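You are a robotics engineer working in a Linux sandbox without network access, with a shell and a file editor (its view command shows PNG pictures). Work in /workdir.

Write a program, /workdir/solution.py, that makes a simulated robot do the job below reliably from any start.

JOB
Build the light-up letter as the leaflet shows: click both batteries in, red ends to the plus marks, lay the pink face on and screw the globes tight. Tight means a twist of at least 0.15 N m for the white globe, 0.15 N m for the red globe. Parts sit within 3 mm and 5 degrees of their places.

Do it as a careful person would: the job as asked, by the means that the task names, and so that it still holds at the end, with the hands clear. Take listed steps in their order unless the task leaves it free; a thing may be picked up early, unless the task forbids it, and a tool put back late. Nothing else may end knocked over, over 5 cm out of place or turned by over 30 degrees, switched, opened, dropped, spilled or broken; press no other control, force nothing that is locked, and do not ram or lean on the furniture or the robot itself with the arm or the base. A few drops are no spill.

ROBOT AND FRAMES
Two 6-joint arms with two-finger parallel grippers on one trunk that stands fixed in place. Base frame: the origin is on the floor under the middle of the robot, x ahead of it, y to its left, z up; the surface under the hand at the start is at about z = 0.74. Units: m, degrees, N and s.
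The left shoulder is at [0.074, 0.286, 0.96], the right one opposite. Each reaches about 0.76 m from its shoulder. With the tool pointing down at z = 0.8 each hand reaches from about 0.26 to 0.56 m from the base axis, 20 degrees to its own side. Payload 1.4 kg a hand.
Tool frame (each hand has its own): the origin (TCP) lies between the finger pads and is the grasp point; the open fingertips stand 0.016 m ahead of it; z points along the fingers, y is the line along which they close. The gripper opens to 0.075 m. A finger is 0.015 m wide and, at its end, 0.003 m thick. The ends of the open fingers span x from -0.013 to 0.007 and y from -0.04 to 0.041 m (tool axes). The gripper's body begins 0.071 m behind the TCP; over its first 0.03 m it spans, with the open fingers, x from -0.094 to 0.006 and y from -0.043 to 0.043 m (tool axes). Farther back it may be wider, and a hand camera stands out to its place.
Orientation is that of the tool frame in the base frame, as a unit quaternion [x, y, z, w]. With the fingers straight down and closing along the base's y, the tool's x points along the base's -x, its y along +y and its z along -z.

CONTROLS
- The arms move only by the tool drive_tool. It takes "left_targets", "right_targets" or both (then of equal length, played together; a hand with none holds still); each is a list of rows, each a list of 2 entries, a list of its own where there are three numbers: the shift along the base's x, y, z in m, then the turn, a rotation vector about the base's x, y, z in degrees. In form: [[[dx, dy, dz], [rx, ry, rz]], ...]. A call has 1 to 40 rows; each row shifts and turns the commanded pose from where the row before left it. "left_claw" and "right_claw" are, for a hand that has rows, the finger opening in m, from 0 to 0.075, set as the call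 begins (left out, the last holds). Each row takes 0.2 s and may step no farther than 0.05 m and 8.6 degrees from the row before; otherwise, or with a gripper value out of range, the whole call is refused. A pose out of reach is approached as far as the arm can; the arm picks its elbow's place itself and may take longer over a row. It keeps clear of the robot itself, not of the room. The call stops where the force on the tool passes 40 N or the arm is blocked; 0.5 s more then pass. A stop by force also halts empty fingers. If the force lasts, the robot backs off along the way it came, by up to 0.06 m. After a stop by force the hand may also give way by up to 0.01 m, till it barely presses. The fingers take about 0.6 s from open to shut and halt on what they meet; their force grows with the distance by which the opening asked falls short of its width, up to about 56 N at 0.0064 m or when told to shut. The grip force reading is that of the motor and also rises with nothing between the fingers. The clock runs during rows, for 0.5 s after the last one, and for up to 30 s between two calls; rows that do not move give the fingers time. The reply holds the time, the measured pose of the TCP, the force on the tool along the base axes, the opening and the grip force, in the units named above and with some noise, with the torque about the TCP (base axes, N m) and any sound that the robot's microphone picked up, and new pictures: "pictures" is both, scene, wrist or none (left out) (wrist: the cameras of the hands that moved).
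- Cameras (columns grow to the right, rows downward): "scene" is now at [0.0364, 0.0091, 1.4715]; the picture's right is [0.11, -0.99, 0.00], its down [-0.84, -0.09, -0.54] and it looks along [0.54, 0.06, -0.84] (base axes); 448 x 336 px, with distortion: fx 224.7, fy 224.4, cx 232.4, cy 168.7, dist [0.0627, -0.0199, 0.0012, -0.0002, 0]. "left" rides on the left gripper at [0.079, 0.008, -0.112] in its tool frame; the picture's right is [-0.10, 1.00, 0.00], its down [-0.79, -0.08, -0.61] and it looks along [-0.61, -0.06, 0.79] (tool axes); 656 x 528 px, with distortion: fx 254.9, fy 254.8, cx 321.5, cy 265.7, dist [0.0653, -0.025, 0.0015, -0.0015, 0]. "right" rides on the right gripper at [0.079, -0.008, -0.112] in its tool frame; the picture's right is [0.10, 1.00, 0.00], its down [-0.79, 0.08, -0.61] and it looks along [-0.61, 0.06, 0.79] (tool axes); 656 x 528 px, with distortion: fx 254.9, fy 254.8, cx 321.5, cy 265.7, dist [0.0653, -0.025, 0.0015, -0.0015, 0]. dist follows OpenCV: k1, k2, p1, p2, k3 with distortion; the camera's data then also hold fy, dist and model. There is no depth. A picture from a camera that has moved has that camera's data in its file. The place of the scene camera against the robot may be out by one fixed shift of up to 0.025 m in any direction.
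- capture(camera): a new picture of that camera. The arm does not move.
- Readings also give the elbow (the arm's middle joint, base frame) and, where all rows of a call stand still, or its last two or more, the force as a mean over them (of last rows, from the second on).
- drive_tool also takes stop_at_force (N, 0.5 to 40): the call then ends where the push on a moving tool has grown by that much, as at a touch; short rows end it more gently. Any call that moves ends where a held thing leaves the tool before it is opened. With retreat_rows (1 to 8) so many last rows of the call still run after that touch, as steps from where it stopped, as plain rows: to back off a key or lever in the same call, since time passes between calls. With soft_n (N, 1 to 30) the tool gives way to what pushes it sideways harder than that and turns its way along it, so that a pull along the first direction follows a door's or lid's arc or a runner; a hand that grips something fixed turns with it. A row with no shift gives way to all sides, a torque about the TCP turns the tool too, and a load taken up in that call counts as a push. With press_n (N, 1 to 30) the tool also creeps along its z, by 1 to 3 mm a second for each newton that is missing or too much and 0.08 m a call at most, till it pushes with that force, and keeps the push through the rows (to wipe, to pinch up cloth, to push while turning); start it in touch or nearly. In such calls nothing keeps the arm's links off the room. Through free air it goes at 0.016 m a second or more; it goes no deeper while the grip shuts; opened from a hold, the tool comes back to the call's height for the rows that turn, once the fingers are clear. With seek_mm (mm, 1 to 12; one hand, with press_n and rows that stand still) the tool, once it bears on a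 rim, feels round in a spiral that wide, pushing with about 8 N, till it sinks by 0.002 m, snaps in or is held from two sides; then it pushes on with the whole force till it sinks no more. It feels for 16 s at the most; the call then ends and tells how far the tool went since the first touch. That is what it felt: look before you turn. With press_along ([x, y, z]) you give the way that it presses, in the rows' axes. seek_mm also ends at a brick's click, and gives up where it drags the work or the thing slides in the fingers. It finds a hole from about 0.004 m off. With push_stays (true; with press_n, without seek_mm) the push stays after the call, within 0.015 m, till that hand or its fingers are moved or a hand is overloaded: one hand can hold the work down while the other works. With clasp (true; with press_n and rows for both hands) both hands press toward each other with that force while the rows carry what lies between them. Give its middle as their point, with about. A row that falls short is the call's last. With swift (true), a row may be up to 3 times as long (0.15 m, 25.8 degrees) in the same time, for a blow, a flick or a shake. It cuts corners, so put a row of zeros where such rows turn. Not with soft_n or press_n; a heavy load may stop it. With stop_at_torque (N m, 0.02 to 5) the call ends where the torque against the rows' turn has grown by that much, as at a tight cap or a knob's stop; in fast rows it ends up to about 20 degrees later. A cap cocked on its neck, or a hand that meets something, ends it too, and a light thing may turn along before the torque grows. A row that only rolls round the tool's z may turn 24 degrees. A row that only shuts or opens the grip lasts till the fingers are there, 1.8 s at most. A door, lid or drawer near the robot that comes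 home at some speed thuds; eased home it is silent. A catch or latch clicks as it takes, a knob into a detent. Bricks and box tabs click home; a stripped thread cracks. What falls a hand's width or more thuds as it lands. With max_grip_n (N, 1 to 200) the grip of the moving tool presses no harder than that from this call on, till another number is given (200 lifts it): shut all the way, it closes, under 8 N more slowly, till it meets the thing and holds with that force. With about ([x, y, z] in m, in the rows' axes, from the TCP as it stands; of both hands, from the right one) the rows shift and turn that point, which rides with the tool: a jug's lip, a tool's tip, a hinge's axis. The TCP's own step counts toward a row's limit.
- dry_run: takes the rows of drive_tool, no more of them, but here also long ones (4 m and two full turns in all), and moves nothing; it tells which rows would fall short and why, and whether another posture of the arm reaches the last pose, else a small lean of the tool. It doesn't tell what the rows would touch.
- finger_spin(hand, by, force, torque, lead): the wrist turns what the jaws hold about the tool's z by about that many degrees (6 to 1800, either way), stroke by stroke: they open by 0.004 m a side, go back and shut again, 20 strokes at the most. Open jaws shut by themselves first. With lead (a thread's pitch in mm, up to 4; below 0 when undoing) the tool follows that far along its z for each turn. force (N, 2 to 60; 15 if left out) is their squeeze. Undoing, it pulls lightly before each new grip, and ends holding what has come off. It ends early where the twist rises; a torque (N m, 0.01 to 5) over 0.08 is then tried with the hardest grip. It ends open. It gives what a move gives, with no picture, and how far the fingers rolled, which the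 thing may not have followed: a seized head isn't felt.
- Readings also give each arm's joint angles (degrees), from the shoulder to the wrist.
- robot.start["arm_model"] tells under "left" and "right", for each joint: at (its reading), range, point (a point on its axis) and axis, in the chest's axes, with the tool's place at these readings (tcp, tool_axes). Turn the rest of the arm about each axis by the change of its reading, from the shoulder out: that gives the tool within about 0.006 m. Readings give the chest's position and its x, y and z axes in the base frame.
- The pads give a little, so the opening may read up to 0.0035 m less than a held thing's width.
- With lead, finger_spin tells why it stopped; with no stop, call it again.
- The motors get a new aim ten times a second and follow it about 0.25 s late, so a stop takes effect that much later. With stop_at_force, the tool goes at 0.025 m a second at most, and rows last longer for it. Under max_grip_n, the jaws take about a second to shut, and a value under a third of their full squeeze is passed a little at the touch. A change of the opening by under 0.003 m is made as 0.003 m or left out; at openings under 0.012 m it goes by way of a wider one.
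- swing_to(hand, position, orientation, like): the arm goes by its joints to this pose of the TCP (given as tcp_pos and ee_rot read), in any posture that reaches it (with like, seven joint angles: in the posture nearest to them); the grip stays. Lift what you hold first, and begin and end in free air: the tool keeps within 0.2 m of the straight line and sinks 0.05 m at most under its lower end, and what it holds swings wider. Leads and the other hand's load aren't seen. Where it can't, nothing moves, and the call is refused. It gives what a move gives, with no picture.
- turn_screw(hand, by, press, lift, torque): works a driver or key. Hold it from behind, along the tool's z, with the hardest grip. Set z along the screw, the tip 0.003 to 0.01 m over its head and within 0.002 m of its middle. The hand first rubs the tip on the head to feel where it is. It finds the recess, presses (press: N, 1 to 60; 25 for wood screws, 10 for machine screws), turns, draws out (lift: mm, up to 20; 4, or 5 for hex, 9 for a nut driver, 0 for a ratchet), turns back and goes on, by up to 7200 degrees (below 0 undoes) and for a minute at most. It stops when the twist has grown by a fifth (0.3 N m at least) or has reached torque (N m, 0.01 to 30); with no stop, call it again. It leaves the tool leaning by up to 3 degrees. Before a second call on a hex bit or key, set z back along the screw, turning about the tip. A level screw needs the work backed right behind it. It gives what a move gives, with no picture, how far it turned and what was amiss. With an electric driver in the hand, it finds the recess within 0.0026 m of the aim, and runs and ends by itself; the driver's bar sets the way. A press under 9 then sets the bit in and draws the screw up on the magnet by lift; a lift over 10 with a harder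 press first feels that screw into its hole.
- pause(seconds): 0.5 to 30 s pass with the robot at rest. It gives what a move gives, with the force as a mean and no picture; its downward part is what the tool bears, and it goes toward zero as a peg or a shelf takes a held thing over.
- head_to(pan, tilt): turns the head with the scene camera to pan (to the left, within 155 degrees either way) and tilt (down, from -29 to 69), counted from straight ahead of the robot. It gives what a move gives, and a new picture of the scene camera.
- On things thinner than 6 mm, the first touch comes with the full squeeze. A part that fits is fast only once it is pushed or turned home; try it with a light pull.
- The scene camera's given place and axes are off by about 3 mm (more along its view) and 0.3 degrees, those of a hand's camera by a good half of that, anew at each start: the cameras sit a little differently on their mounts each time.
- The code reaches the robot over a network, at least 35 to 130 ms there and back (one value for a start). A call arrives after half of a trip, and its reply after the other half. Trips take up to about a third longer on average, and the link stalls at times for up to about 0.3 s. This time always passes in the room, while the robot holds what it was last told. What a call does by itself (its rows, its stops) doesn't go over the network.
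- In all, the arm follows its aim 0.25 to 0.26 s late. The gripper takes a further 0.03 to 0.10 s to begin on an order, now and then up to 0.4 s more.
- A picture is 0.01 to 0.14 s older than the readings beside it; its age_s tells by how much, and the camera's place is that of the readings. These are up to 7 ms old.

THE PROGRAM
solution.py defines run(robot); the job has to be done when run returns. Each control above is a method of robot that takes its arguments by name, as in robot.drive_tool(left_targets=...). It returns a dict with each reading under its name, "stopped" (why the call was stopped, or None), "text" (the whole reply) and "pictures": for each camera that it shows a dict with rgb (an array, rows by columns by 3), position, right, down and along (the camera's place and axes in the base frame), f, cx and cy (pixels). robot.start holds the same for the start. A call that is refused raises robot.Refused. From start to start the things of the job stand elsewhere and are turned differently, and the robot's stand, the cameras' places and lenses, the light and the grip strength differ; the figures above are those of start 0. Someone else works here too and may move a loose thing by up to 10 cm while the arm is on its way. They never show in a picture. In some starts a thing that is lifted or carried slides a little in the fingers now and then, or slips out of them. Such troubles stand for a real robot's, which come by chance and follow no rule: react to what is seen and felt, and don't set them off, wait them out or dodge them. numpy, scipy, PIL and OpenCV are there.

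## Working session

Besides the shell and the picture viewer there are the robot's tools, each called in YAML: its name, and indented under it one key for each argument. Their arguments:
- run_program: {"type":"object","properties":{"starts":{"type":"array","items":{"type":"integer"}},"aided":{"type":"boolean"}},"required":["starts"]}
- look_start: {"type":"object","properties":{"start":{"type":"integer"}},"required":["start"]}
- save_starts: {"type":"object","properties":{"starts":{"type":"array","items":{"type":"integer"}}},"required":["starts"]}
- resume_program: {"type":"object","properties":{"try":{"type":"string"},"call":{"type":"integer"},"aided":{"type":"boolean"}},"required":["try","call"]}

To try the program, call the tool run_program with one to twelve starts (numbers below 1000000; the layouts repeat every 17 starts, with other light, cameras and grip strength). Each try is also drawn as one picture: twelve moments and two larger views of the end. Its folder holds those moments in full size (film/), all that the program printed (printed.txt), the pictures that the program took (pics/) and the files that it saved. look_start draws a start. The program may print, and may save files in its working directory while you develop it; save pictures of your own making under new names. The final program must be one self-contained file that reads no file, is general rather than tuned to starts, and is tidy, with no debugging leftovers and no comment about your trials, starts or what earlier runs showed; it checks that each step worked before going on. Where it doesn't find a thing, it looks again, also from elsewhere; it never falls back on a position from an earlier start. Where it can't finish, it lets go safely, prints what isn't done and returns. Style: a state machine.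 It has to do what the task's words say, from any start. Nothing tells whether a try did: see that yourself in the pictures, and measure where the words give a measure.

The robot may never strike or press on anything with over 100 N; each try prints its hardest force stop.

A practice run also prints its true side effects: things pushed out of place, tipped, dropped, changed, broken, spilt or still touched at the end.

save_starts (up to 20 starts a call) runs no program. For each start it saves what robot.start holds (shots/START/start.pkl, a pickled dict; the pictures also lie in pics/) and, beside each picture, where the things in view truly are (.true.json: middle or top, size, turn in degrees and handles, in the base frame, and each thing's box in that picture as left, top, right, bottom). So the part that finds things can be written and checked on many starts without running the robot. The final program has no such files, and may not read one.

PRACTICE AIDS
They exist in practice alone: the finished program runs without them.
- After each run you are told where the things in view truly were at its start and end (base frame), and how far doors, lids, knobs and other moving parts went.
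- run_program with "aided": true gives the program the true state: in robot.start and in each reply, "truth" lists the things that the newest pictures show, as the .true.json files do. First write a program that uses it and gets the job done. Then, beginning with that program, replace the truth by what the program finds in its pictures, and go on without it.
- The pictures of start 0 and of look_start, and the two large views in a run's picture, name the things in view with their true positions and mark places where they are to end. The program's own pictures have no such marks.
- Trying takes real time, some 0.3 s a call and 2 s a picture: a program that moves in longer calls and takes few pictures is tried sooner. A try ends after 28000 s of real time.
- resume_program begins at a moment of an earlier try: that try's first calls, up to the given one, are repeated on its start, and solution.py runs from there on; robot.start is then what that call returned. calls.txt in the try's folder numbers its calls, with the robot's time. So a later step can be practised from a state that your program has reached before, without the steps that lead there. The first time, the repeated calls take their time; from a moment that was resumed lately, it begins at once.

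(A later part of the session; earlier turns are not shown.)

```bash
cd /workdir && wc -l src/*.py tmp/dev.py && cat src/a_geometry.py src/b_models.py
```

```text
  123 src/a_geometry.py
  148 src/b_models.py
  113 src/c_view.py
  144 src/d_arm.py
  125 src/e_search.py
  118 src/f_rig.py
  259 src/g_bench.py
  158 src/h_plan.py
  242 src/i_job.py
   85 tmp/dev.py
 1515 total
"""Builds the light-up letter: batteries, face, white globes, red globes.

Everything is planned in the kit frame: its origin lies on the work board under
the middle of the J's bend, x runs along the stem and z points up.  Poses are
4 x 4 matrices, lengths metres and angles radians unless said otherwise.
"""
import cv2
import numpy as np
from scipy.linalg import block_diag
from scipy.ndimage import gaussian_filter1d
from scipy.optimize import linear_sum_assignment
from scipy.spatial.transform import Rotation

# ---------------------------------------------------------------- the kit

BOARD = (-0.0977, 0.2011, 0.3797)          # near edge, far edge, half width
BOARD_THICK = 0.009
OUTER, INNER = 0.0791, 0.0248              # radii of the J's bend
STEM_END, HOOK_END = 0.1821, 0.0220
WALL, RIM = 0.0037, 0.0252
FACE_THICK = 0.008
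POSTS = np.array([[0.160, -0.052], [0.080, -0.052], [0.0, -0.052], [-0.052, 0.0], [0.0, 0.052]])
POST_COLOURS = ("white", "red", "white", "red", "white")    # as on the leaflet
THREAD_RADIUS, THREAD_TOP, POST_TOP = 0.005, 0.043, 0.049
HOLE_RADIUS = 0.00527
HOLDERS = np.array([[0.120, -0.052], [0.040, -0.052]])
BED, PLUS_OFFSET = 0.0073, 0.011
CELL_RADIUS, CELL_CAP = 0.0071, 0.0047                      # the cap is the bare end at its foot
CELL_FOOT, CELL_BAND, CELL_HEAD = -0.025, 0.0074, 0.0238    # blue from foot to band, then red
GLOBE_RADIUS, GLOBE_HEIGHT = 0.01675, 0.021                 # height of its middle over its foot

# Outline of one finger (tool axes, y counted outward from the pad).
FINGER = np.array([[-45.79, 2.13, -29.72], [-17.64, 0.22, 1.28], [-4.95, 0.27, 15.63],
                   [5.57, 0.40, 15.92], [5.96, 2.85, 15.22], [6.17, 7.51, -11.99],
                   [6.01, 23.58, -49.97], [3.87, 25.14, -68.28]]) / 1000
FINGER_TIP = 0.016

UP = np.array([0.0, 0.0, 1.0])
DEG = np.pi / 180


# ---------------------------------------------------------------- geometry

def rot(vector):
    return cv2.Rodrigues(np.array(vector, float))[0]


def rotvec(matrix):
    return cv2.Rodrigues(np.ascontiguousarray(matrix[:3, :3]))[0].ravel()


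def unit(vector):
    return vector / np.maximum(np.linalg.norm(vector, axis=-1, keepdims=True), 1e-12)


def wrap(angle):
    return (angle + np.pi) % (2 * np.pi) - np.pi


def pose_of(place=(0, 0, 0), axes=None):
    pose = np.eye(4)
    pose[:3, 3] = place
    if axes is not None:
        pose[:3, :3] = axes
    return pose


def inverse(pose):
    return pose_of(-pose[:3, :3].T @ pose[:3, 3], pose[:3, :3].T)


def apply(pose, points):
    return np.asarray(points) @ pose[:3, :3].T + pose[:3, 3]


def moved(pose, step):
    """Shifts a pose by step[:3] and turns it about its own origin by step[3:]."""
    return pose_of(pose[:3, 3] + step[:3], rot(step[3:]) @ pose[:3, :3])


def gap(first, second):
    """The step that takes the first pose to the second."""
    return np.r_[second[:3, 3] - first[:3, 3], rotvec(second[:3, :3] @ first[:3, :3].T)]


def raised(pose, height):
    return pose_of(pose[:3, 3] + UP * height, pose[:3, :3])


def spun(pose, middle, angle):
    """Turns a pose about the upright line through a point."""
    turn = rot(UP * angle)
    return pose_of(middle + turn @ (pose[:3, 3] - middle), turn @ pose[:3, :3])


def heading_of(vector):
    return np.arctan2(vector[1], vector[0])


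def heading(pose):
    return heading_of(pose[:, 0])


def bearing_of(tool):
    return np.arctan2(-tool[0, 1], tool[1, 1])


def lean_of(tool):
    return np.arctan2(-tool[2, 0], -tool[2, 2])


def tool_axes(bearing, lean):
    """Fingers down, leaning forward along a bearing, closing level and across it."""
    return rot(UP * bearing) @ rot([0, -lean, 0]) @ np.diag([-1.0, 1.0, -1.0])


def spread(shift, turn, frame=np.eye(4)):
    """Information matrix of a pose known to within these sigmas (mm, degrees) along a frame's axes."""
    sigmas = np.r_[np.broadcast_to(shift, 3) / 1000, np.broadcast_to(turn, 3) * DEG]
    axes = np.kron(np.eye(2), frame[:3, :3])
    return axes @ np.diag(sigmas ** -2.0) @ axes.T


# ---------------------------------------------------------------- edge models
# An edge model is an array of rows: point, tangent, colour.  Seen from the
# camera, the picture's share of that colour rises to the left of the tangent.

BRIGHT, DARK = (0.33, 0.33, 0.33), (-0.33, -0.33, -0.33)
BLUISH, PALE, BROWN = (0, 0, 1), (-0.3, 0, 1), (0.6, 0, -0.8)
PINK, GREENISH = (0, -0.5, 1), (0, 0.6, 0.4)
RED, BLUE = (0.6, -1, 0.2), (-0.7, 0, 0.7)


def line(first, second, count, margin=0.06):
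    first, second = np.array(first, float), np.array(second, float)
    share = np.linspace(margin, 1 - margin, count)[:, None]
    return np.c_[first + (second - first) * share, np.tile(unit(second - first), (count, 1))]


def arc(middle, radius, begin, end, count, axes=((1, 0, 0), (0, 1, 0))):
    angle = (begin + (end - begin) * (np.arange(count) + 0.5) / count) * DEG
    cos, sin = np.cos(angle)[:, None], np.sin(angle)[:, None]
    first, second = np.array(axes, float)
    return np.c_[middle + radius * (cos * first + sin * second),
                 np.sign(end - begin) * (cos * second - sin * first)]


def letter(height, inset=0.0):
    """The outline of the J, counterclockwise."""
    out, inn, stem, hook = OUTER - inset, INNER + inset, STEM_END - inset, HOOK_END - inset
    middle = UP * height
    parts = [line([0, -out, 0], [stem, -out, 0], 45, 0.015), line([stem, -out, 0], [stem, -inn, 0], 12),
             line([stem, -inn, 0], [0, -inn, 0], 45, 0.015), arc(0, inn, -90, -270, 22),
             line([0, inn, 0], [hook, inn, 0], 5), line([hook, inn, 0], [hook, out, 0], 12),
             line([hook, out, 0], [0, out, 0], 5), arc(0, out, 90, 270, 60)]
    return np.vstack(parts) + np.r_[middle, 0, 0, 0]


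def tinted(curve, colour, keep=slice(None)):
    return np.c_[curve, np.tile(colour, (len(curve), 1))][keep]


def facing(curve, eye):
    """How squarely the upright wall under a curve faces the eye."""
    return (np.cross(curve[:, 3:], UP) * unit(eye - curve[:, :3])).sum(1)


def rod_sides(first, second, radius, eye, count):
    """The two lines that bound a cylinder as seen from the eye."""
    along = unit(second - first)
    toward = eye - first - along * ((eye - first) @ along)
    share = radius / max(np.linalg.norm(toward), 1.01 * radius)
    front = unit(toward) * radius * share
    side = np.cross(along, unit(toward)) * radius * np.sqrt(1 - share ** 2)
    return np.vstack([line(first + front + side, second + front + side, count, 0.1),
                      line(second + front - side, first + front - side, count, 0.1)])


def board_edges(eye):
    near, far, half = BOARD
    corners = [[near, -half, 0], [far, -half, 0], [far, half, 0], [near, half, 0]]
    rim = np.vstack([line(corners[k], corners[(k + 1) % 4], (16, 40)[k % 2]) for k in range(4)])
    return tinted(rim, BROWN, facing(rim, eye) < -0.05)


def foot_edges(eye):
    """Where the shell meets the board, except behind the chocks."""
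    foot = letter(0)
    x, y = foot[:, 0], foot[:, 1]
    chock = ((y < -0.07) & (x > 0.026) & (x < 0.146)) | (x < -0.069) | (y > 0.072)
    chock |= ((x > 0.091) & (y > -0.03)) | (x > 0.181)
    return tinted(foot, PALE, (facing(foot, eye) > 0.25) & ~chock)


def plus_outline(middle, arm=0.006, half=0.0018):
    parts = []
    for quarter in range(4):
        turn = rot(UP * quarter * np.pi / 2)
        a, b, c, d = middle + np.array([[half, -half, 0], [arm, -half, 0],
                                        [arm, half, 0], [half, half, 0]]) @ turn.T
        parts += [line(a, b, 2, 0.35), line(b, c, 1, 0.5), line(c, d, 2, 0.35)]
    return np.vstack(parts)


def open_shell_edges(eye, empty_holders):
    rim, lip = letter(RIM), letter(RIM, WALL)
    parts = [tinted(rim, BLUISH, np.abs(facing(rim, eye)) > 0.08),
             tinted(lip, DARK, facing(lip, eye) < -0.2)]
    for (x, y), plus in empty_holders:
        bed = np.vstack([line([x - 0.012, y - 0.0067, BED], [x + 0.012, y - 0.0067, BED], 8),
                         line([x + 0.012, y + 0.0067, BED], [x - 0.012, y + 0.0067, BED], 8)])
        parts.append(tinted(bed, DARK, facing(bed, eye) < 0.05))
        if plus:
            parts.append(tinted(plus_outline([x + plus * PLUS_OFFSET, y, BED]), RED))
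    return np.vstack(parts)


def face_edges(eye, holes=True):
    """The face in its own frame, whose origin is on its underside."""
    top, bottom = letter(FACE_THICK), letter(0)
    front = facing(top, eye)
    parts = [tinted(top, BLUISH, front < 0), tinted(top, GREENISH, front > 0.3)]
    if holes:
        parts.append(tinted(bottom, PINK, front > 0.3))
        parts += [tinted(arc([x, y, FACE_THICK], HOLE_RADIUS, 360, 0, 12), GREENISH) for x, y in POSTS]
    return np.vstack(parts)


def globe_edges(eye, colour):
    """The outline of a globe in a frame at its middle."""
    share = GLOBE_RADIUS / max(np.linalg.norm(eye), 1.01 * GLOBE_RADIUS)
    toward = unit(eye)
    across = unit(np.cross([0.01, 0.02, 1], toward))
    ring = arc(toward * GLOBE_RADIUS * share, GLOBE_RADIUS * np.sqrt(1 - share ** 2), 0, 360, 60,
               (across, np.cross(toward, across)))
    return tinted(ring, colour)


def cell_edges(eye):
    """A battery in a frame at its middle, with x toward its red end."""
    blue_end, band, red_end = (np.array([x, 0, 0]) for x in (CELL_FOOT, CELL_BAND, CELL_HEAD))
    toward = unit(eye * [0, 1, 1])
    axes = (toward, np.cross([1, 0, 0], toward))
    parts = [tinted(rod_sides(blue_end, band, CELL_RADIUS, eye, 14), BLUE),
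             tinted(rod_sides(band, red_end, CELL_RADIUS, eye, 7), RED),
             tinted(arc(band, CELL_RADIUS, -65, 65, 12, axes), (0.7, 0, -0.7))]
    if eye[0] < CELL_HEAD:
        parts.append(tinted(arc(red_end, CELL_RADIUS, 60, -60, 12, axes), RED))
    if eye[0] > CELL_FOOT:
        parts.append(tinted(arc(blue_end, CELL_RADIUS, -60, 60, 12, axes), BLUE))
    elif unit(eye - blue_end)[0] < -0.45:
        parts.append(tinted(arc(blue_end, CELL_CAP, 0, 360, 24, axes), BLUE))
    else:
        parts.append(tinted(arc(blue_end, CELL_CAP, -50, 50, 10, axes), BLUE))
    return np.vstack(parts)


def finger_outline(width, side):
    return FINGER * [1, side, 1] + [0, side * width / 2, 0]


def finger_edges(width):
    parts = []
    for side in (-1, 1):
        corners = finger_outline(width, side)
        for k, count in enumerate((6, 6, 3, 1, 6, 10, 5)):
            ends = corners[k:k + 2][::-side]
            parts.append(line(ends[0], ends[1], count, 0.15 if count > 1 else 0.5))
    return tinted(np.vstack(parts), DARK)
```

```bash
cd /workdir && cat src/c_view.py src/d_arm.py
```

```text
# ---------------------------------------------------------------- pictures

class Match:
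    """The result of fitting a model to a picture."""

    def __init__(self, pose, information, inliers, sought):
        self.pose, self.information, self.inliers = pose, information, inliers
        self.share = inliers / max(sought, 1)

    def holds(self, inliers, share):
        return self.inliers >= inliers and self.share >= share


class View:
    """A picture, the pose of its camera and a mask of what the hand hides."""

    def __init__(self, picture):
        self.image = np.asarray(picture["rgb"], np.float32)
        axes = np.column_stack([picture["right"], picture["down"], picture["along"]])
        self.pose = pose_of(picture["position"], Rotation.from_matrix(axes).as_matrix())
        self.focal = np.array([picture["f"], picture.get("fy", picture["f"])])
        self.centre = np.array([picture["cx"], picture["cy"]])
        self.lens = np.array(picture.get("dist", np.zeros(5)), float)
        self.hidden = np.zeros(self.image.shape[:2], np.uint8)

    @property
    def eye(self):
        return self.pose[:3, 3]

    def project(self, points):
        local = (np.asarray(points) - self.eye) @ self.pose[:3, :3]
        depth = np.maximum(local[..., 2], 1e-3)
        x, y = local[..., 0] / depth, local[..., 1] / depth
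        r2 = np.minimum(x * x + y * y, 3.0)
        k1, k2, p1, p2, k3 = self.lens
        gain = 1 + r2 * (k1 + r2 * (k2 + r2 * k3))
        flat = np.stack([x * gain + 2 * p1 * x * y + p2 * (r2 + 2 * x * x),
                         y * gain + p1 * (r2 + 2 * y * y) + 2 * p2 * x * y], -1)
        flat[local[..., 2] < 0.01] = 20
        return np.clip(flat, -20, 20) * self.focal + self.centre

    def hide(self, points, margin=4):
        """Masks the convex hull of these points."""
        ahead = (points - self.eye) @ self.pose[:3, 2] > 0.012
        if ahead.sum() >= 3:
            hull = cv2.convexHull(np.round(self.project(points[ahead])).astype(np.int32))
            cv2.fillConvexPoly(self.hidden, hull, 1)
            cv2.polylines(self.hidden, [hull], True, 1, 2 * margin + 1)

    def hide_hand(self, tool, width):
        for side in (-1, 1):
            outline = finger_outline(width, side)
            root = [[-0.09, side * width / 2, -0.07], [0.006, side * width / 2, -0.068]]
            self.hide(apply(tool, np.vstack([outline, root])))
        body = [[x, y, z] for x in (-0.09, 0.008) for y in (-0.052, 0.052) for z in (-0.066, -0.13)]
        self.hide(apply(tool, body))

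    def sample(self, chart, points):
        """A chart's values at these points (rows by columns), and which of them are in sight."""
        pixels = self.project(points).astype(np.float32)
        seen = cv2.remap(self.hidden, pixels, None, cv2.INTER_NEAREST, borderValue=1) == 0
        return cv2.remap(chart, pixels, None, cv2.INTER_LINEAR), seen

    def find_edges(self, points, tangents, colours, reach):
        """Looks across each edge for the nearest strong rise of its colour."""
        pixels = self.project(points)
        along = unit(self.project(points + tangents * 2e-4) - pixels)
        normal = np.c_[along[:, 1], -along[:, 0]]
        steps = np.arange(-reach - 3, reach + 3.01, 0.5)
        track = (pixels[:, None] + normal[:, None] * steps[:, None]).astype(np.float32)
        beside = along[:, None].astype(np.float32)
        profile = sum(cv2.remap(self.image, track + k * beside, None, cv2.INTER_CUBIC,
                                borderMode=cv2.BORDER_REPLICATE) for k in (-1, 0, 1)) / 3
        slope = 2 * gaussian_filter1d((profile * colours[:, None]).sum(2), 1.2, axis=1, order=1)
        blocked = cv2.remap(self.hidden, track, None, cv2.INTER_NEAREST, borderValue=1) > 0
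        peak = np.zeros_like(blocked)
        peak[:, 6:-6] = (slope[:, 6:-6] >= slope[:, 5:-7]) & (slope[:, 6:-6] > slope[:, 7:-5])
        score = slope * np.exp(-0.5 * (steps / reach) ** 2) * (peak & ~blocked)
        rows, best = np.arange(len(points)), np.clip(score.argmax(1), 1, len(steps) - 2)
        before, top, after = (slope[rows, best + k] for k in (-1, 0, 1))
        offset = steps[best] + 0.25 * (before - after) / np.minimum(before - 2 * top + after, -1e-6)
        seen = ~blocked[:, len(steps) // 2]
        return pixels + normal * offset[:, None], normal, seen & (score[rows, best] > 3), seen

    def fit(self, model, pose, prior, reach, blur=1.2, bloom=0.01):
        """Slides a rigid model onto the picture's edges, from coarse to fine.

        model(pose) gives the edges in its own frame; prior is the information
        on the first pose.  In pixels, blur is the error allowed for in each
        edge, and bloom how far a soft picture may push all of them in or out.
        """
        first, prior, swell = pose, block_diag(prior, bloom ** -2), 0.0
        for span in [r for r in (24, 16, 10, 6, 4) if r <= reach] + [3, 2]:
            edges = model(pose)
            if len(edges) == 0:
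                return Match(first, prior[:6, :6], 0, 0)
            hits, normal, found, seen = self.find_edges(
                apply(pose, edges[:, :3]), edges[:, 3:6] @ pose[:3, :3].T, edges[:, 6:], span)
            local, hits, normal = edges[found, :3], hits[found], normal[found]
            for scale in np.maximum(span * np.array([0.5, 0.3, 0.2, 0.15, 0.12]), 0.5):
                points = apply(pose, local)
                pixels = self.project(points)
                miss = ((pixels - hits) * normal).sum(1) + swell
                push = np.stack([((self.project(points + 1e-5 * axis) - pixels) * normal).sum(1)
                                 for axis in np.eye(3)], 1) / 1e-5
                slope = np.c_[push, np.cross(points - pose[:3, 3], push), np.full(len(push), span < 5)]
                weight = 1 / (1 + (miss / scale) ** 2) / blur ** 2
                information = slope.T @ (slope * weight[:, None]) + prior
                step = np.linalg.solve(information, slope.T @ (weight * miss) + prior @ np.r_[gap(first, pose), swell])
                pose, swell = moved(pose, -step[:6]), swell - step[6]
        return Match(pose, information[:6, :6], int((np.abs(miss) < 1).sum()), int(seen.sum()))


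# ---------------------------------------------------------------- arms

JOINTS = [0, 1, 3, 4, 5, 6]                                   # the third reading is a dummy
FRICTION = np.array([0.28, 0.52, 0.52, 0.50, 0.20, 0.30]) * DEG    # a moving joint's lag
PLAY = np.array([0.12, 0.06, 0.06, 0.12, 0.20, 0.20]) * DEG
STIFFNESS = np.array([80.0, 80.0, 80.0, 10.0, 10.0, 10.0])         # N m for each radian of lag
LINK_MASSES = np.array([0, 1.0, 1.0, 0.4, 0.3, 0.8])
GIVE = np.array([0, 0.08, 0.08, 0.28, 0.30, 0.05]) * DEG      # of the gears, for each N m


class Arm:
    """Kinematics of one arm, and a Kalman filter for what its readings miss.

    The state is the kit's place and heading, the joints' zero errors, their
    give under gravity and their play of the moment.
    """

    def __init__(self, start, side):
        model, chest = start["arm_model"][side], np.array(start["chest position"])
        self.side = side
        self.zero = np.array(model["at"])[JOINTS] * DEG
        self.limits = np.array(model["range"], float)[JOINTS] * DEG
        self.limits[2, 0] = 20 * DEG                          # short of a straight elbow
        self.pivots = np.array(model["point"])[JOINTS] + chest
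        self.axes = unit(np.array(model["axis"], float)[JOINTS])
        axes = Rotation.from_matrix(np.transpose(model["tool_axes"])).as_matrix()
        self.rest = pose_of(model["tcp"] + chest, axes)
        self.state = np.r_[np.zeros(10), GIVE, np.zeros(6)]
        self.covariance = np.diag(np.r_[0.03, 0.03, 0.004, 3 * DEG, np.array([1, 1, 1, 2, 2, 3]) * DEG,
                                        0.6 * GIVE + 1e-6, PLAY] ** 2)
        self.joints = self.zero
        self.read(start)
        self.aim = self.joints                                # the joints last commanded
        self.bias = np.zeros(6)                               # what a command has to make up for
        self.push = 0                                         # the downward force last commanded
        self.mount = inverse(self.chain(self.joints)[0]) @ View(start["pictures"][side]).pose
        self.load = None

    def chain(self, joints):
        """The tool's pose in the base frame, its Jacobian and the joints' places."""
        turn, shift, pivots, axes = np.eye(3), np.zeros(3), [], []
        for pivot, axis, angle in zip(self.pivots, self.axes, joints - self.zero):
            pivots.append(turn @ pivot + shift)
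            axes.append(turn @ axis)
            step = rot(axes[-1] * angle)
            turn, shift = step @ turn, step @ (shift - pivots[-1]) + pivots[-1]
        pose, pivots, axes = pose_of(shift, turn) @ self.rest, np.array(pivots), np.array(axes)
        return pose, np.vstack([np.cross(axes, pose[:3, 3] - pivots).T, axes.T]), pivots

    def read(self, reply):
        """Takes in a reply; the finer reading of the TCP sharpens the joints' readings."""
        joints = np.array(reply[self.side + "_joint angles"])[JOINTS] * DEG
        pose, jacobian, _ = self.chain(joints)
        slope = jacobian[:3] / 1e-4
        miss = (reply[self.side + "_tcp_pos"] - pose[:3, 3]) / 1e-4
        joints = joints + np.linalg.solve(slope.T @ slope + np.eye(6) / 5e-4 ** 2, slope.T @ miss)
        keep = np.r_[np.ones(16), np.exp(-np.abs(joints - self.joints) / (4 * DEG))]
        self.state = self.state * keep
        self.covariance = self.covariance * np.outer(keep, keep)
        self.covariance[16:, 16:] += np.diag((1 - keep[16:] ** 2) * PLAY ** 2)
        self.joints, self.width = joints, reply[self.side + "_width"]
        self.grip = reply[self.side + "_gripper_force"]
        self.force = np.array(reply.get(self.side + "_mean force", reply[self.side + "_wrist_force"]))
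        self.moment = np.array(reply[self.side + "_moment"])

    def weight(self, joints):
        """The torque of gravity on each joint."""
        pose, jacobian, pivots = self.chain(joints)
        middles = (pivots + np.vstack([pivots[1:], pose[:3, 3]])) / 2
        mass = np.cumsum(LINK_MASSES[::-1])[::-1]
        moment = np.cumsum((LINK_MASSES[:, None] * middles)[::-1], 0)[::-1] - mass[:, None] * pivots
        return (np.cross(moment, -9.81 * UP) * jacobian[3:].T).sum(1)

    def error(self, joints):
        return self.state[4:10] + self.state[10:16] * self.weight(joints) + self.state[16:]

    @property
    def kit(self):
        return pose_of(self.state[:3], rot(UP * self.state[3]))

    def tool(self, joints=None):
        """Where the tool truly is, in the kit frame."""
        joints = self.joints if joints is None else joints
        return inverse(self.kit) @ self.chain(joints + self.error(joints))[0]

    def solve(self, target, seed=None, margin=1.5 * DEG):
        """The readings at which the tool truly has this pose, or None if out of reach."""
        goal, scale = self.kit @ target, np.array([1, 1, 1, 0.3, 0.3, 0.3])
        if seed is None:
            azimuth = heading_of(goal[:2, 3] - self.pivots[0, :2])
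            roll = np.clip(wrap(azimuth - bearing_of(goal)), *self.limits[5])
            seed = [azimuth, 40 * DEG, 80 * DEG, 60 * DEG - lean_of(goal), 90 * DEG, roll]
        joints, last = np.array(seed), np.inf
        for _ in range(30):
            pose, jacobian, _ = self.chain(joints)
            miss, slope = gap(pose, goal) * scale, jacobian * scale[:, None]
            if np.linalg.norm(miss) < 2e-5:
                joints = joints - self.error(joints)
                inside = np.minimum(joints - self.limits[:, 0], self.limits[:, 1] - joints)
                return joints if inside.min() > margin and self.clears_trunk(goal) else None
            if np.linalg.norm(miss) > 0.97 * last:
                return None
            last = np.linalg.norm(miss)
            step = np.linalg.solve(slope.T @ slope + 1e-5 * np.eye(6), slope.T @ miss)
            joints = joints + step * min(1, 0.4 / np.abs(step).max())
            joints = np.clip(joints, self.limits[:, 0], self.limits[:, 1])
        return None

    def clears_trunk(self, goal):
        eye = apply(goal, self.mount[:3, 3])
        return (goal[0, 3] > 0.235 or goal[2, 3] > 0.9) and (eye[0] > 0.2 or eye[2] > 0.88)

    def outward(self, place):
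        """The bearing from the shoulder to a place in the kit frame."""
        return heading_of(place[:2] - apply(inverse(self.kit), self.pivots[0])[:2])

    def bearing_down(self, joints, force):
        """The command under which the tool, held at these joints, presses straight down."""
        return joints - force * self.chain(joints)[1][2] / STIFFNESS

    def camera_slope(self):
        """How the camera's pose in the kit frame depends on the state."""
        pose, jacobian, _ = self.chain(self.joints + self.error(self.joints))
        eye, back = apply(pose, self.mount[:3, 3]), self.kit[:3, :3].T
        shift = jacobian[:3] + np.cross(jacobian[3:].T, eye - pose[:3, 3]).T
        by_joint = np.vstack([back @ shift, back @ jacobian[3:]])
        by_kit = np.zeros((6, 4))
        by_kit[:3, :3] = -back
        by_kit[:, 3] = -np.r_[np.cross(UP, apply(inverse(self.kit), eye)), UP]
        return np.c_[by_kit, by_joint, by_joint * self.weight(self.joints), by_joint]

    def camera_doubt(self):
        slope = self.camera_slope()
        return slope @ self.covariance @ slope.T + np.diag([2e-4] * 3 + [5e-4] * 3) ** 2

    def learn(self, camera, information):
        """Takes in the camera pose that a fit reached from this arm's own estimate."""
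        slope, doubt = self.camera_slope(), self.camera_doubt()
        gain = self.covariance @ slope.T @ np.linalg.inv(doubt)
        for _ in range(2):
            self.state = self.state + gain @ gap(self.tool() @ self.mount, camera)
        self.covariance = self.covariance - gain @ (doubt - np.linalg.inv(information)) @ gain.T
```

```bash
cd /workdir && cat src/e_search.py src/f_rig.py
```

```text
# ---------------------------------------------------------------- searching

TABLE_HEIGHT = 0.74
AREA = (np.array([0.03, 0.0]), np.array([0.20, 0.48]))        # where loose parts are sought


def ramp(values, low, high):
    return np.clip((values - low) / (high - low), 0, 1)


def colour_charts(image):
    """How much each pixel looks like the board, or is white, red, blue or pink."""
    red, green, blue = np.moveaxis(cv2.GaussianBlur(image, (0, 0), 0.7) + 6, 2, 0)
    lit = ramp(np.maximum(red, blue), 30, 55)
    warmth = (red - blue) / (red + blue)
    return {"board": lit * ramp(warmth, 0.20, 0.30) * ramp(green / red, 0.50, 0.60) * ramp(green / blue, 1.1, 1.3),
            "white": ramp(blue, 50, 80) * ramp(warmth, 0.32, 0.22) * ramp(red / green, 0.85, 0.92)
            * ramp(green / blue, 0.92, 0.98),
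            "red": lit * ramp(green / red, 0.55, 0.42) * ramp(blue / red, 0.60, 0.48),
            "blue": lit * ramp(blue / red, 1.25, 1.6),
            "pink": lit * ramp(blue / green, 0.93, 1.05) * ramp(red / green, 1.03, 1.10)}


def box(x0, x1, y0, y1):
    return np.array([[x0, y0], [x1, y0], [x1, y1], [x0, y1]])


def lattice(area, height, cell, border=0):
    ticks = [m + cell * np.arange(-int(s / cell) - border, int(s / cell) + border + 1) for m, s in zip(*area)]
    return np.stack(np.meshgrid(*ticks, [height], indexing="ij"), -1)[:, :, 0]


def seek(view, stencils, height, area, cell, headings):
    """Lays the picture flat at a height and slides stencils over it.

    stencils gives for each colour a list of outlines with signed weights.  The
    result is the score and the best heading for each place, and the places.
    """
    size = max(np.linalg.norm(outline[:, :2], axis=1).max() for layers in stencils.values() for outline, _ in layers)
    radius = int(size / cell) + 1
    grid, charts, scores = lattice(area, height, cell, radius), colour_charts(view.image), 0
    for colour, layers in stencils.items():
        values, seen = view.sample(charts[colour], grid)
        flat, turned = ((2 * values - 1) * seen).astype(np.float32), []
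        for angle in headings:
            stencil = np.zeros((2 * radius + 1, 2 * radius + 1), np.float32)
            for outline, weight in layers:
                corners = (outline[:, :2] @ rot(UP * angle)[:2, :2].T) / cell + radius
                cv2.fillPoly(stencil, [np.round(corners[:, ::-1] * 8).astype(np.int32)], weight, shift=3)
            for part in (stencil > 0, stencil < 0):
                stencil[part] /= 2 * np.abs(stencil[part]).sum()
            turned.append(cv2.matchTemplate(flat, stencil, cv2.TM_CCORR))
        scores = scores + np.array(turned) / len(stencils)
    return scores.max(0), np.asarray(headings)[scores.argmax(0)], grid[radius:-radius, radius:-radius]


def best_poses(result, least, count=1, apart=0.02):
    """The highest peaks of a search, as level poses."""
    scores, headings, places = result
    scores, found = scores.copy(), []
    while len(found) < count and scores.max() > least:
        peak = np.unravel_index(scores.argmax(), scores.shape)
        found.append(pose_of(places[peak], rot(UP * headings[peak])))
        scores[np.linalg.norm(places - places[peak], axis=2) < apart] = -1
    return found


def seek_kit(view, height, area, headings):
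    """The brown board with the shell on it."""
    near, far, half = BOARD
    lift = (view.eye[2] - height) / (view.eye[2] - height - RIM / 2)
    shell = letter(0)[:, :2] * lift + (1 - lift) * (view.eye[:2] - area[0])
    layers = [(box(near - 0.03, far + 0.015, -half - 0.03, half + 0.03), -1), (box(near, far, -half, half), 1),
              (letter(0, -0.03), 4), (shell, -4)]
    return seek(view, {"board": layers}, height, area, 0.005, headings)


def seek_face(view):
    layers = [(letter(0, -0.02), -1), (letter(0), 1)]
    return seek(view, {"pink": layers}, 1.5 * FACE_THICK, AREA, 0.004, np.arange(0, 360, 4) * DEG)


def seek_cells(view):
    around = (box(-0.032, 0.032, -0.013, 0.013), -1)
    stencils = {"blue": [around, (box(CELL_FOOT, CELL_BAND, -0.006, 0.006), 1)],
                "red": [around, (box(CELL_BAND, CELL_HEAD, -0.006, 0.006), 1)]}
    return seek(view, stencils, 0.010, AREA, 0.002, np.arange(0, 360, 10) * DEG)


def seek_globes(view, colour):
    """Round patches of a colour that have the size of a globe standing there."""
    places, chart = lattice(AREA, GLOBE_HEIGHT, 0.003), colour_charts(view.image)[colour]
    toward = unit(view.eye - places)
    across = unit(np.cross([0.01, 0.02, 1], toward))
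    upward, means = np.cross(toward, across), []
    for radii in ((0.35, 0.8), (1.3,)):
        samples = [view.sample(chart, places + GLOBE_RADIUS * r * (np.cos(a) * across + np.sin(a) * upward))
                   for r in radii for a in np.arange(0, 360, 30) * DEG]
        values, seen = np.array(samples).swapaxes(0, 1)
        means.append(np.where(seen.mean(0) > 0.55, (values * seen).sum(0) / (seen.sum(0) + 1e-6), np.nan))
    return np.nan_to_num(means[0] - means[1]), np.zeros(places.shape[:2]), places


def seek_parts(view, kind):
    """Rough poses of what looks like a part of this kind."""
    if kind == "face":
        return best_poses(seek_face(view), 0.4)
    if kind == "cell":
        return best_poses(seek_cells(view), 0.45, 3)
    return best_poses(seek_globes(view, kind), 0.5, 5, 0.03)


def plus_end(view, holder):
    """Which end of an empty holder bears the red plus mark: 1, -1, or 0 if that is unclear."""
    red, green, _ = np.moveaxis(view.image + 6, 2, 0)
    redness = []
    for end in (1, -1):
        patch = lattice((holder + [end * PLUS_OFFSET, 0], (0.005, 0.005)), BED, 0.0005)
        values, seen = view.sample((red - green) / (red + green), patch)
        if seen.mean() < 0.9:
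            return 0
        redness.append(np.percentile(values, 80))
    return int(np.sign(redness[0] - redness[1])) if abs(redness[0] - redness[1]) > 0.12 else 0


# ---------------------------------------------------------------- moving

class Setback(Exception):
    """A step did not work out."""


class Rig:
    """The robot, driven in joint space through its Cartesian rows."""

    def __init__(self, robot):
        self.robot, self.reply = robot, robot.start
        self.arms = {side: Arm(robot.start, side) for side in ("left", "right")}
        self.sounds = ""

    def take(self, reply):
        self.reply = reply
        self.sounds += "".join(text for text in reply["text"].splitlines() if text.startswith("heard"))
        for arm in self.arms.values():
            arm.read(reply)
        return reply

    def play(self, arm, track, width=None, **options):
        """Commands these joint angles, one to a row.  Gives the reason of a stop, if any."""
        rows, pose = [], arm.chain(arm.aim)[0]
        for joints in track:
            following = arm.chain(joints)[0]
            step, pose = gap(pose, following), following
            parts = int(max(np.linalg.norm(step[:3]) / 0.045, np.linalg.norm(step[3:]) / (8.3 * DEG))) + 1
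            rows += [[(step[:3] / parts).tolist(), (step[3:] / parts / DEG).tolist()]] * parts
        if width is not None:
            options[arm.side + "_claw"] = float(width)
        for begin in range(0, len(rows), 40):
            options[arm.side + "_targets"] = rows[begin:begin + 40]
            reply = self.take(self.robot.drive_tool(**options))
            if reply["stopped"] or "out of reach" in reply["text"]:
                arm.aim = arm.joints
                return reply["stopped"] or "out of reach"
        arm.aim = np.array(track[-1])
        return None

    @staticmethod
    def track(arm, targets, pace=0.03):
        """The joint angles along straight lines from where the arm is through these poses."""
        joints, pose, track = arm.joints, arm.tool(), []
        for target in targets:
            step = gap(pose, target)
            count = int(max(np.linalg.norm(step[:3]) / pace, np.linalg.norm(step[3:]) / (7 * DEG))) + 1
            for k in range(1, count + 1):
                solved = arm.solve(moved(pose, step * k / count), joints)
                if solved is not None:
                    joints = solved
                    track.append(joints)
                elif k == count:
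                    raise Setback("a pose is out of reach")
            pose = target
        return track

    def drive(self, arm, track, width=None, **options):
        arm.push = 0
        stop = self.play(arm, [joints + arm.bias for joints in track], width, **options)
        if stop:
            raise Setback("the arm was stopped: " + str(stop))

    def move(self, arm, *targets, width=None, pace=0.03):
        self.drive(arm, self.track(arm, targets, pace), width)

    def work_fingers(self, arm, width, force=200):
        self.play(arm, [arm.aim], width, max_grip_n=force)

    @staticmethod
    def wiggle(joints, size=1.0, count=8):
        """A dying swing of every joint, which leaves it in the middle of its friction."""
        sway = FRICTION * np.array([2.6, 1.9, -1.9, 1.9, 3.0, 3.0]) * size
        return [joints + sway * (-1) ** k * (1 - k / count) for k in range(count + 1)]

    def settle(self, arm, *targets, within=0.001, tries=5, pace=0.02):
        """Moves through free air to a pose, and closely as seen from above."""
        track = self.track(arm, targets, pace)
        goal = track[-1]
        for attempt in range(tries):
            self.drive(arm, track + self.wiggle(goal, (-1) ** attempt))
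            arm.bias = arm.bias + np.clip(goal - arm.joints, -4 * DEG, 4 * DEG) * max(0.5 - 0.1 * attempt, 0.3)
            miss = gap(arm.tool(), targets[-1])[:3] * [1, 1, 0.4]
            if np.linalg.norm(miss) < within:
                break
            track = []

    @staticmethod
    def lead(arm, track):
        """A short track, with those joints that have far to go led against their friction."""
        way = np.clip((track[-1] - arm.joints) / (2 * FRICTION), -1, 1)
        return [joints + 0.6 * way * FRICTION for joints in track]

    def stroke(self, arm, *targets, pace=0.005):
        """A short straight move from a settled pose."""
        self.drive(arm, self.lead(arm, self.track(arm, targets, pace)))

    def press(self, arm, *steps):
        """Goes through (pose, force) steps, bearing down harder or less as it goes."""
        track, pose, force, commands = [arm.joints], arm.tool(), arm.push, []
        for target, push in steps:
            step = gap(pose, target)
            count = int(max(np.linalg.norm(step[:3]) / 0.004, np.linalg.norm(step[3:]) / (5 * DEG),
                            abs(push - force) / 2.5)) + 1
            for share in np.arange(1, count + 1) / count:
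                track.append(arm.solve(moved(pose, step * share), track[-1]))
                if track[-1] is None:
                    raise Setback("a pose is out of reach")
                commands.append(arm.bearing_down(track[-1], force + (push - force) * share))
            pose, force = target, push
        self.drive(arm, commands)
        arm.push = force

    def relax(self, arm):
        """Takes the load off whatever the tool is bearing on."""
        self.drive(arm, [arm.joints] * 2)
```

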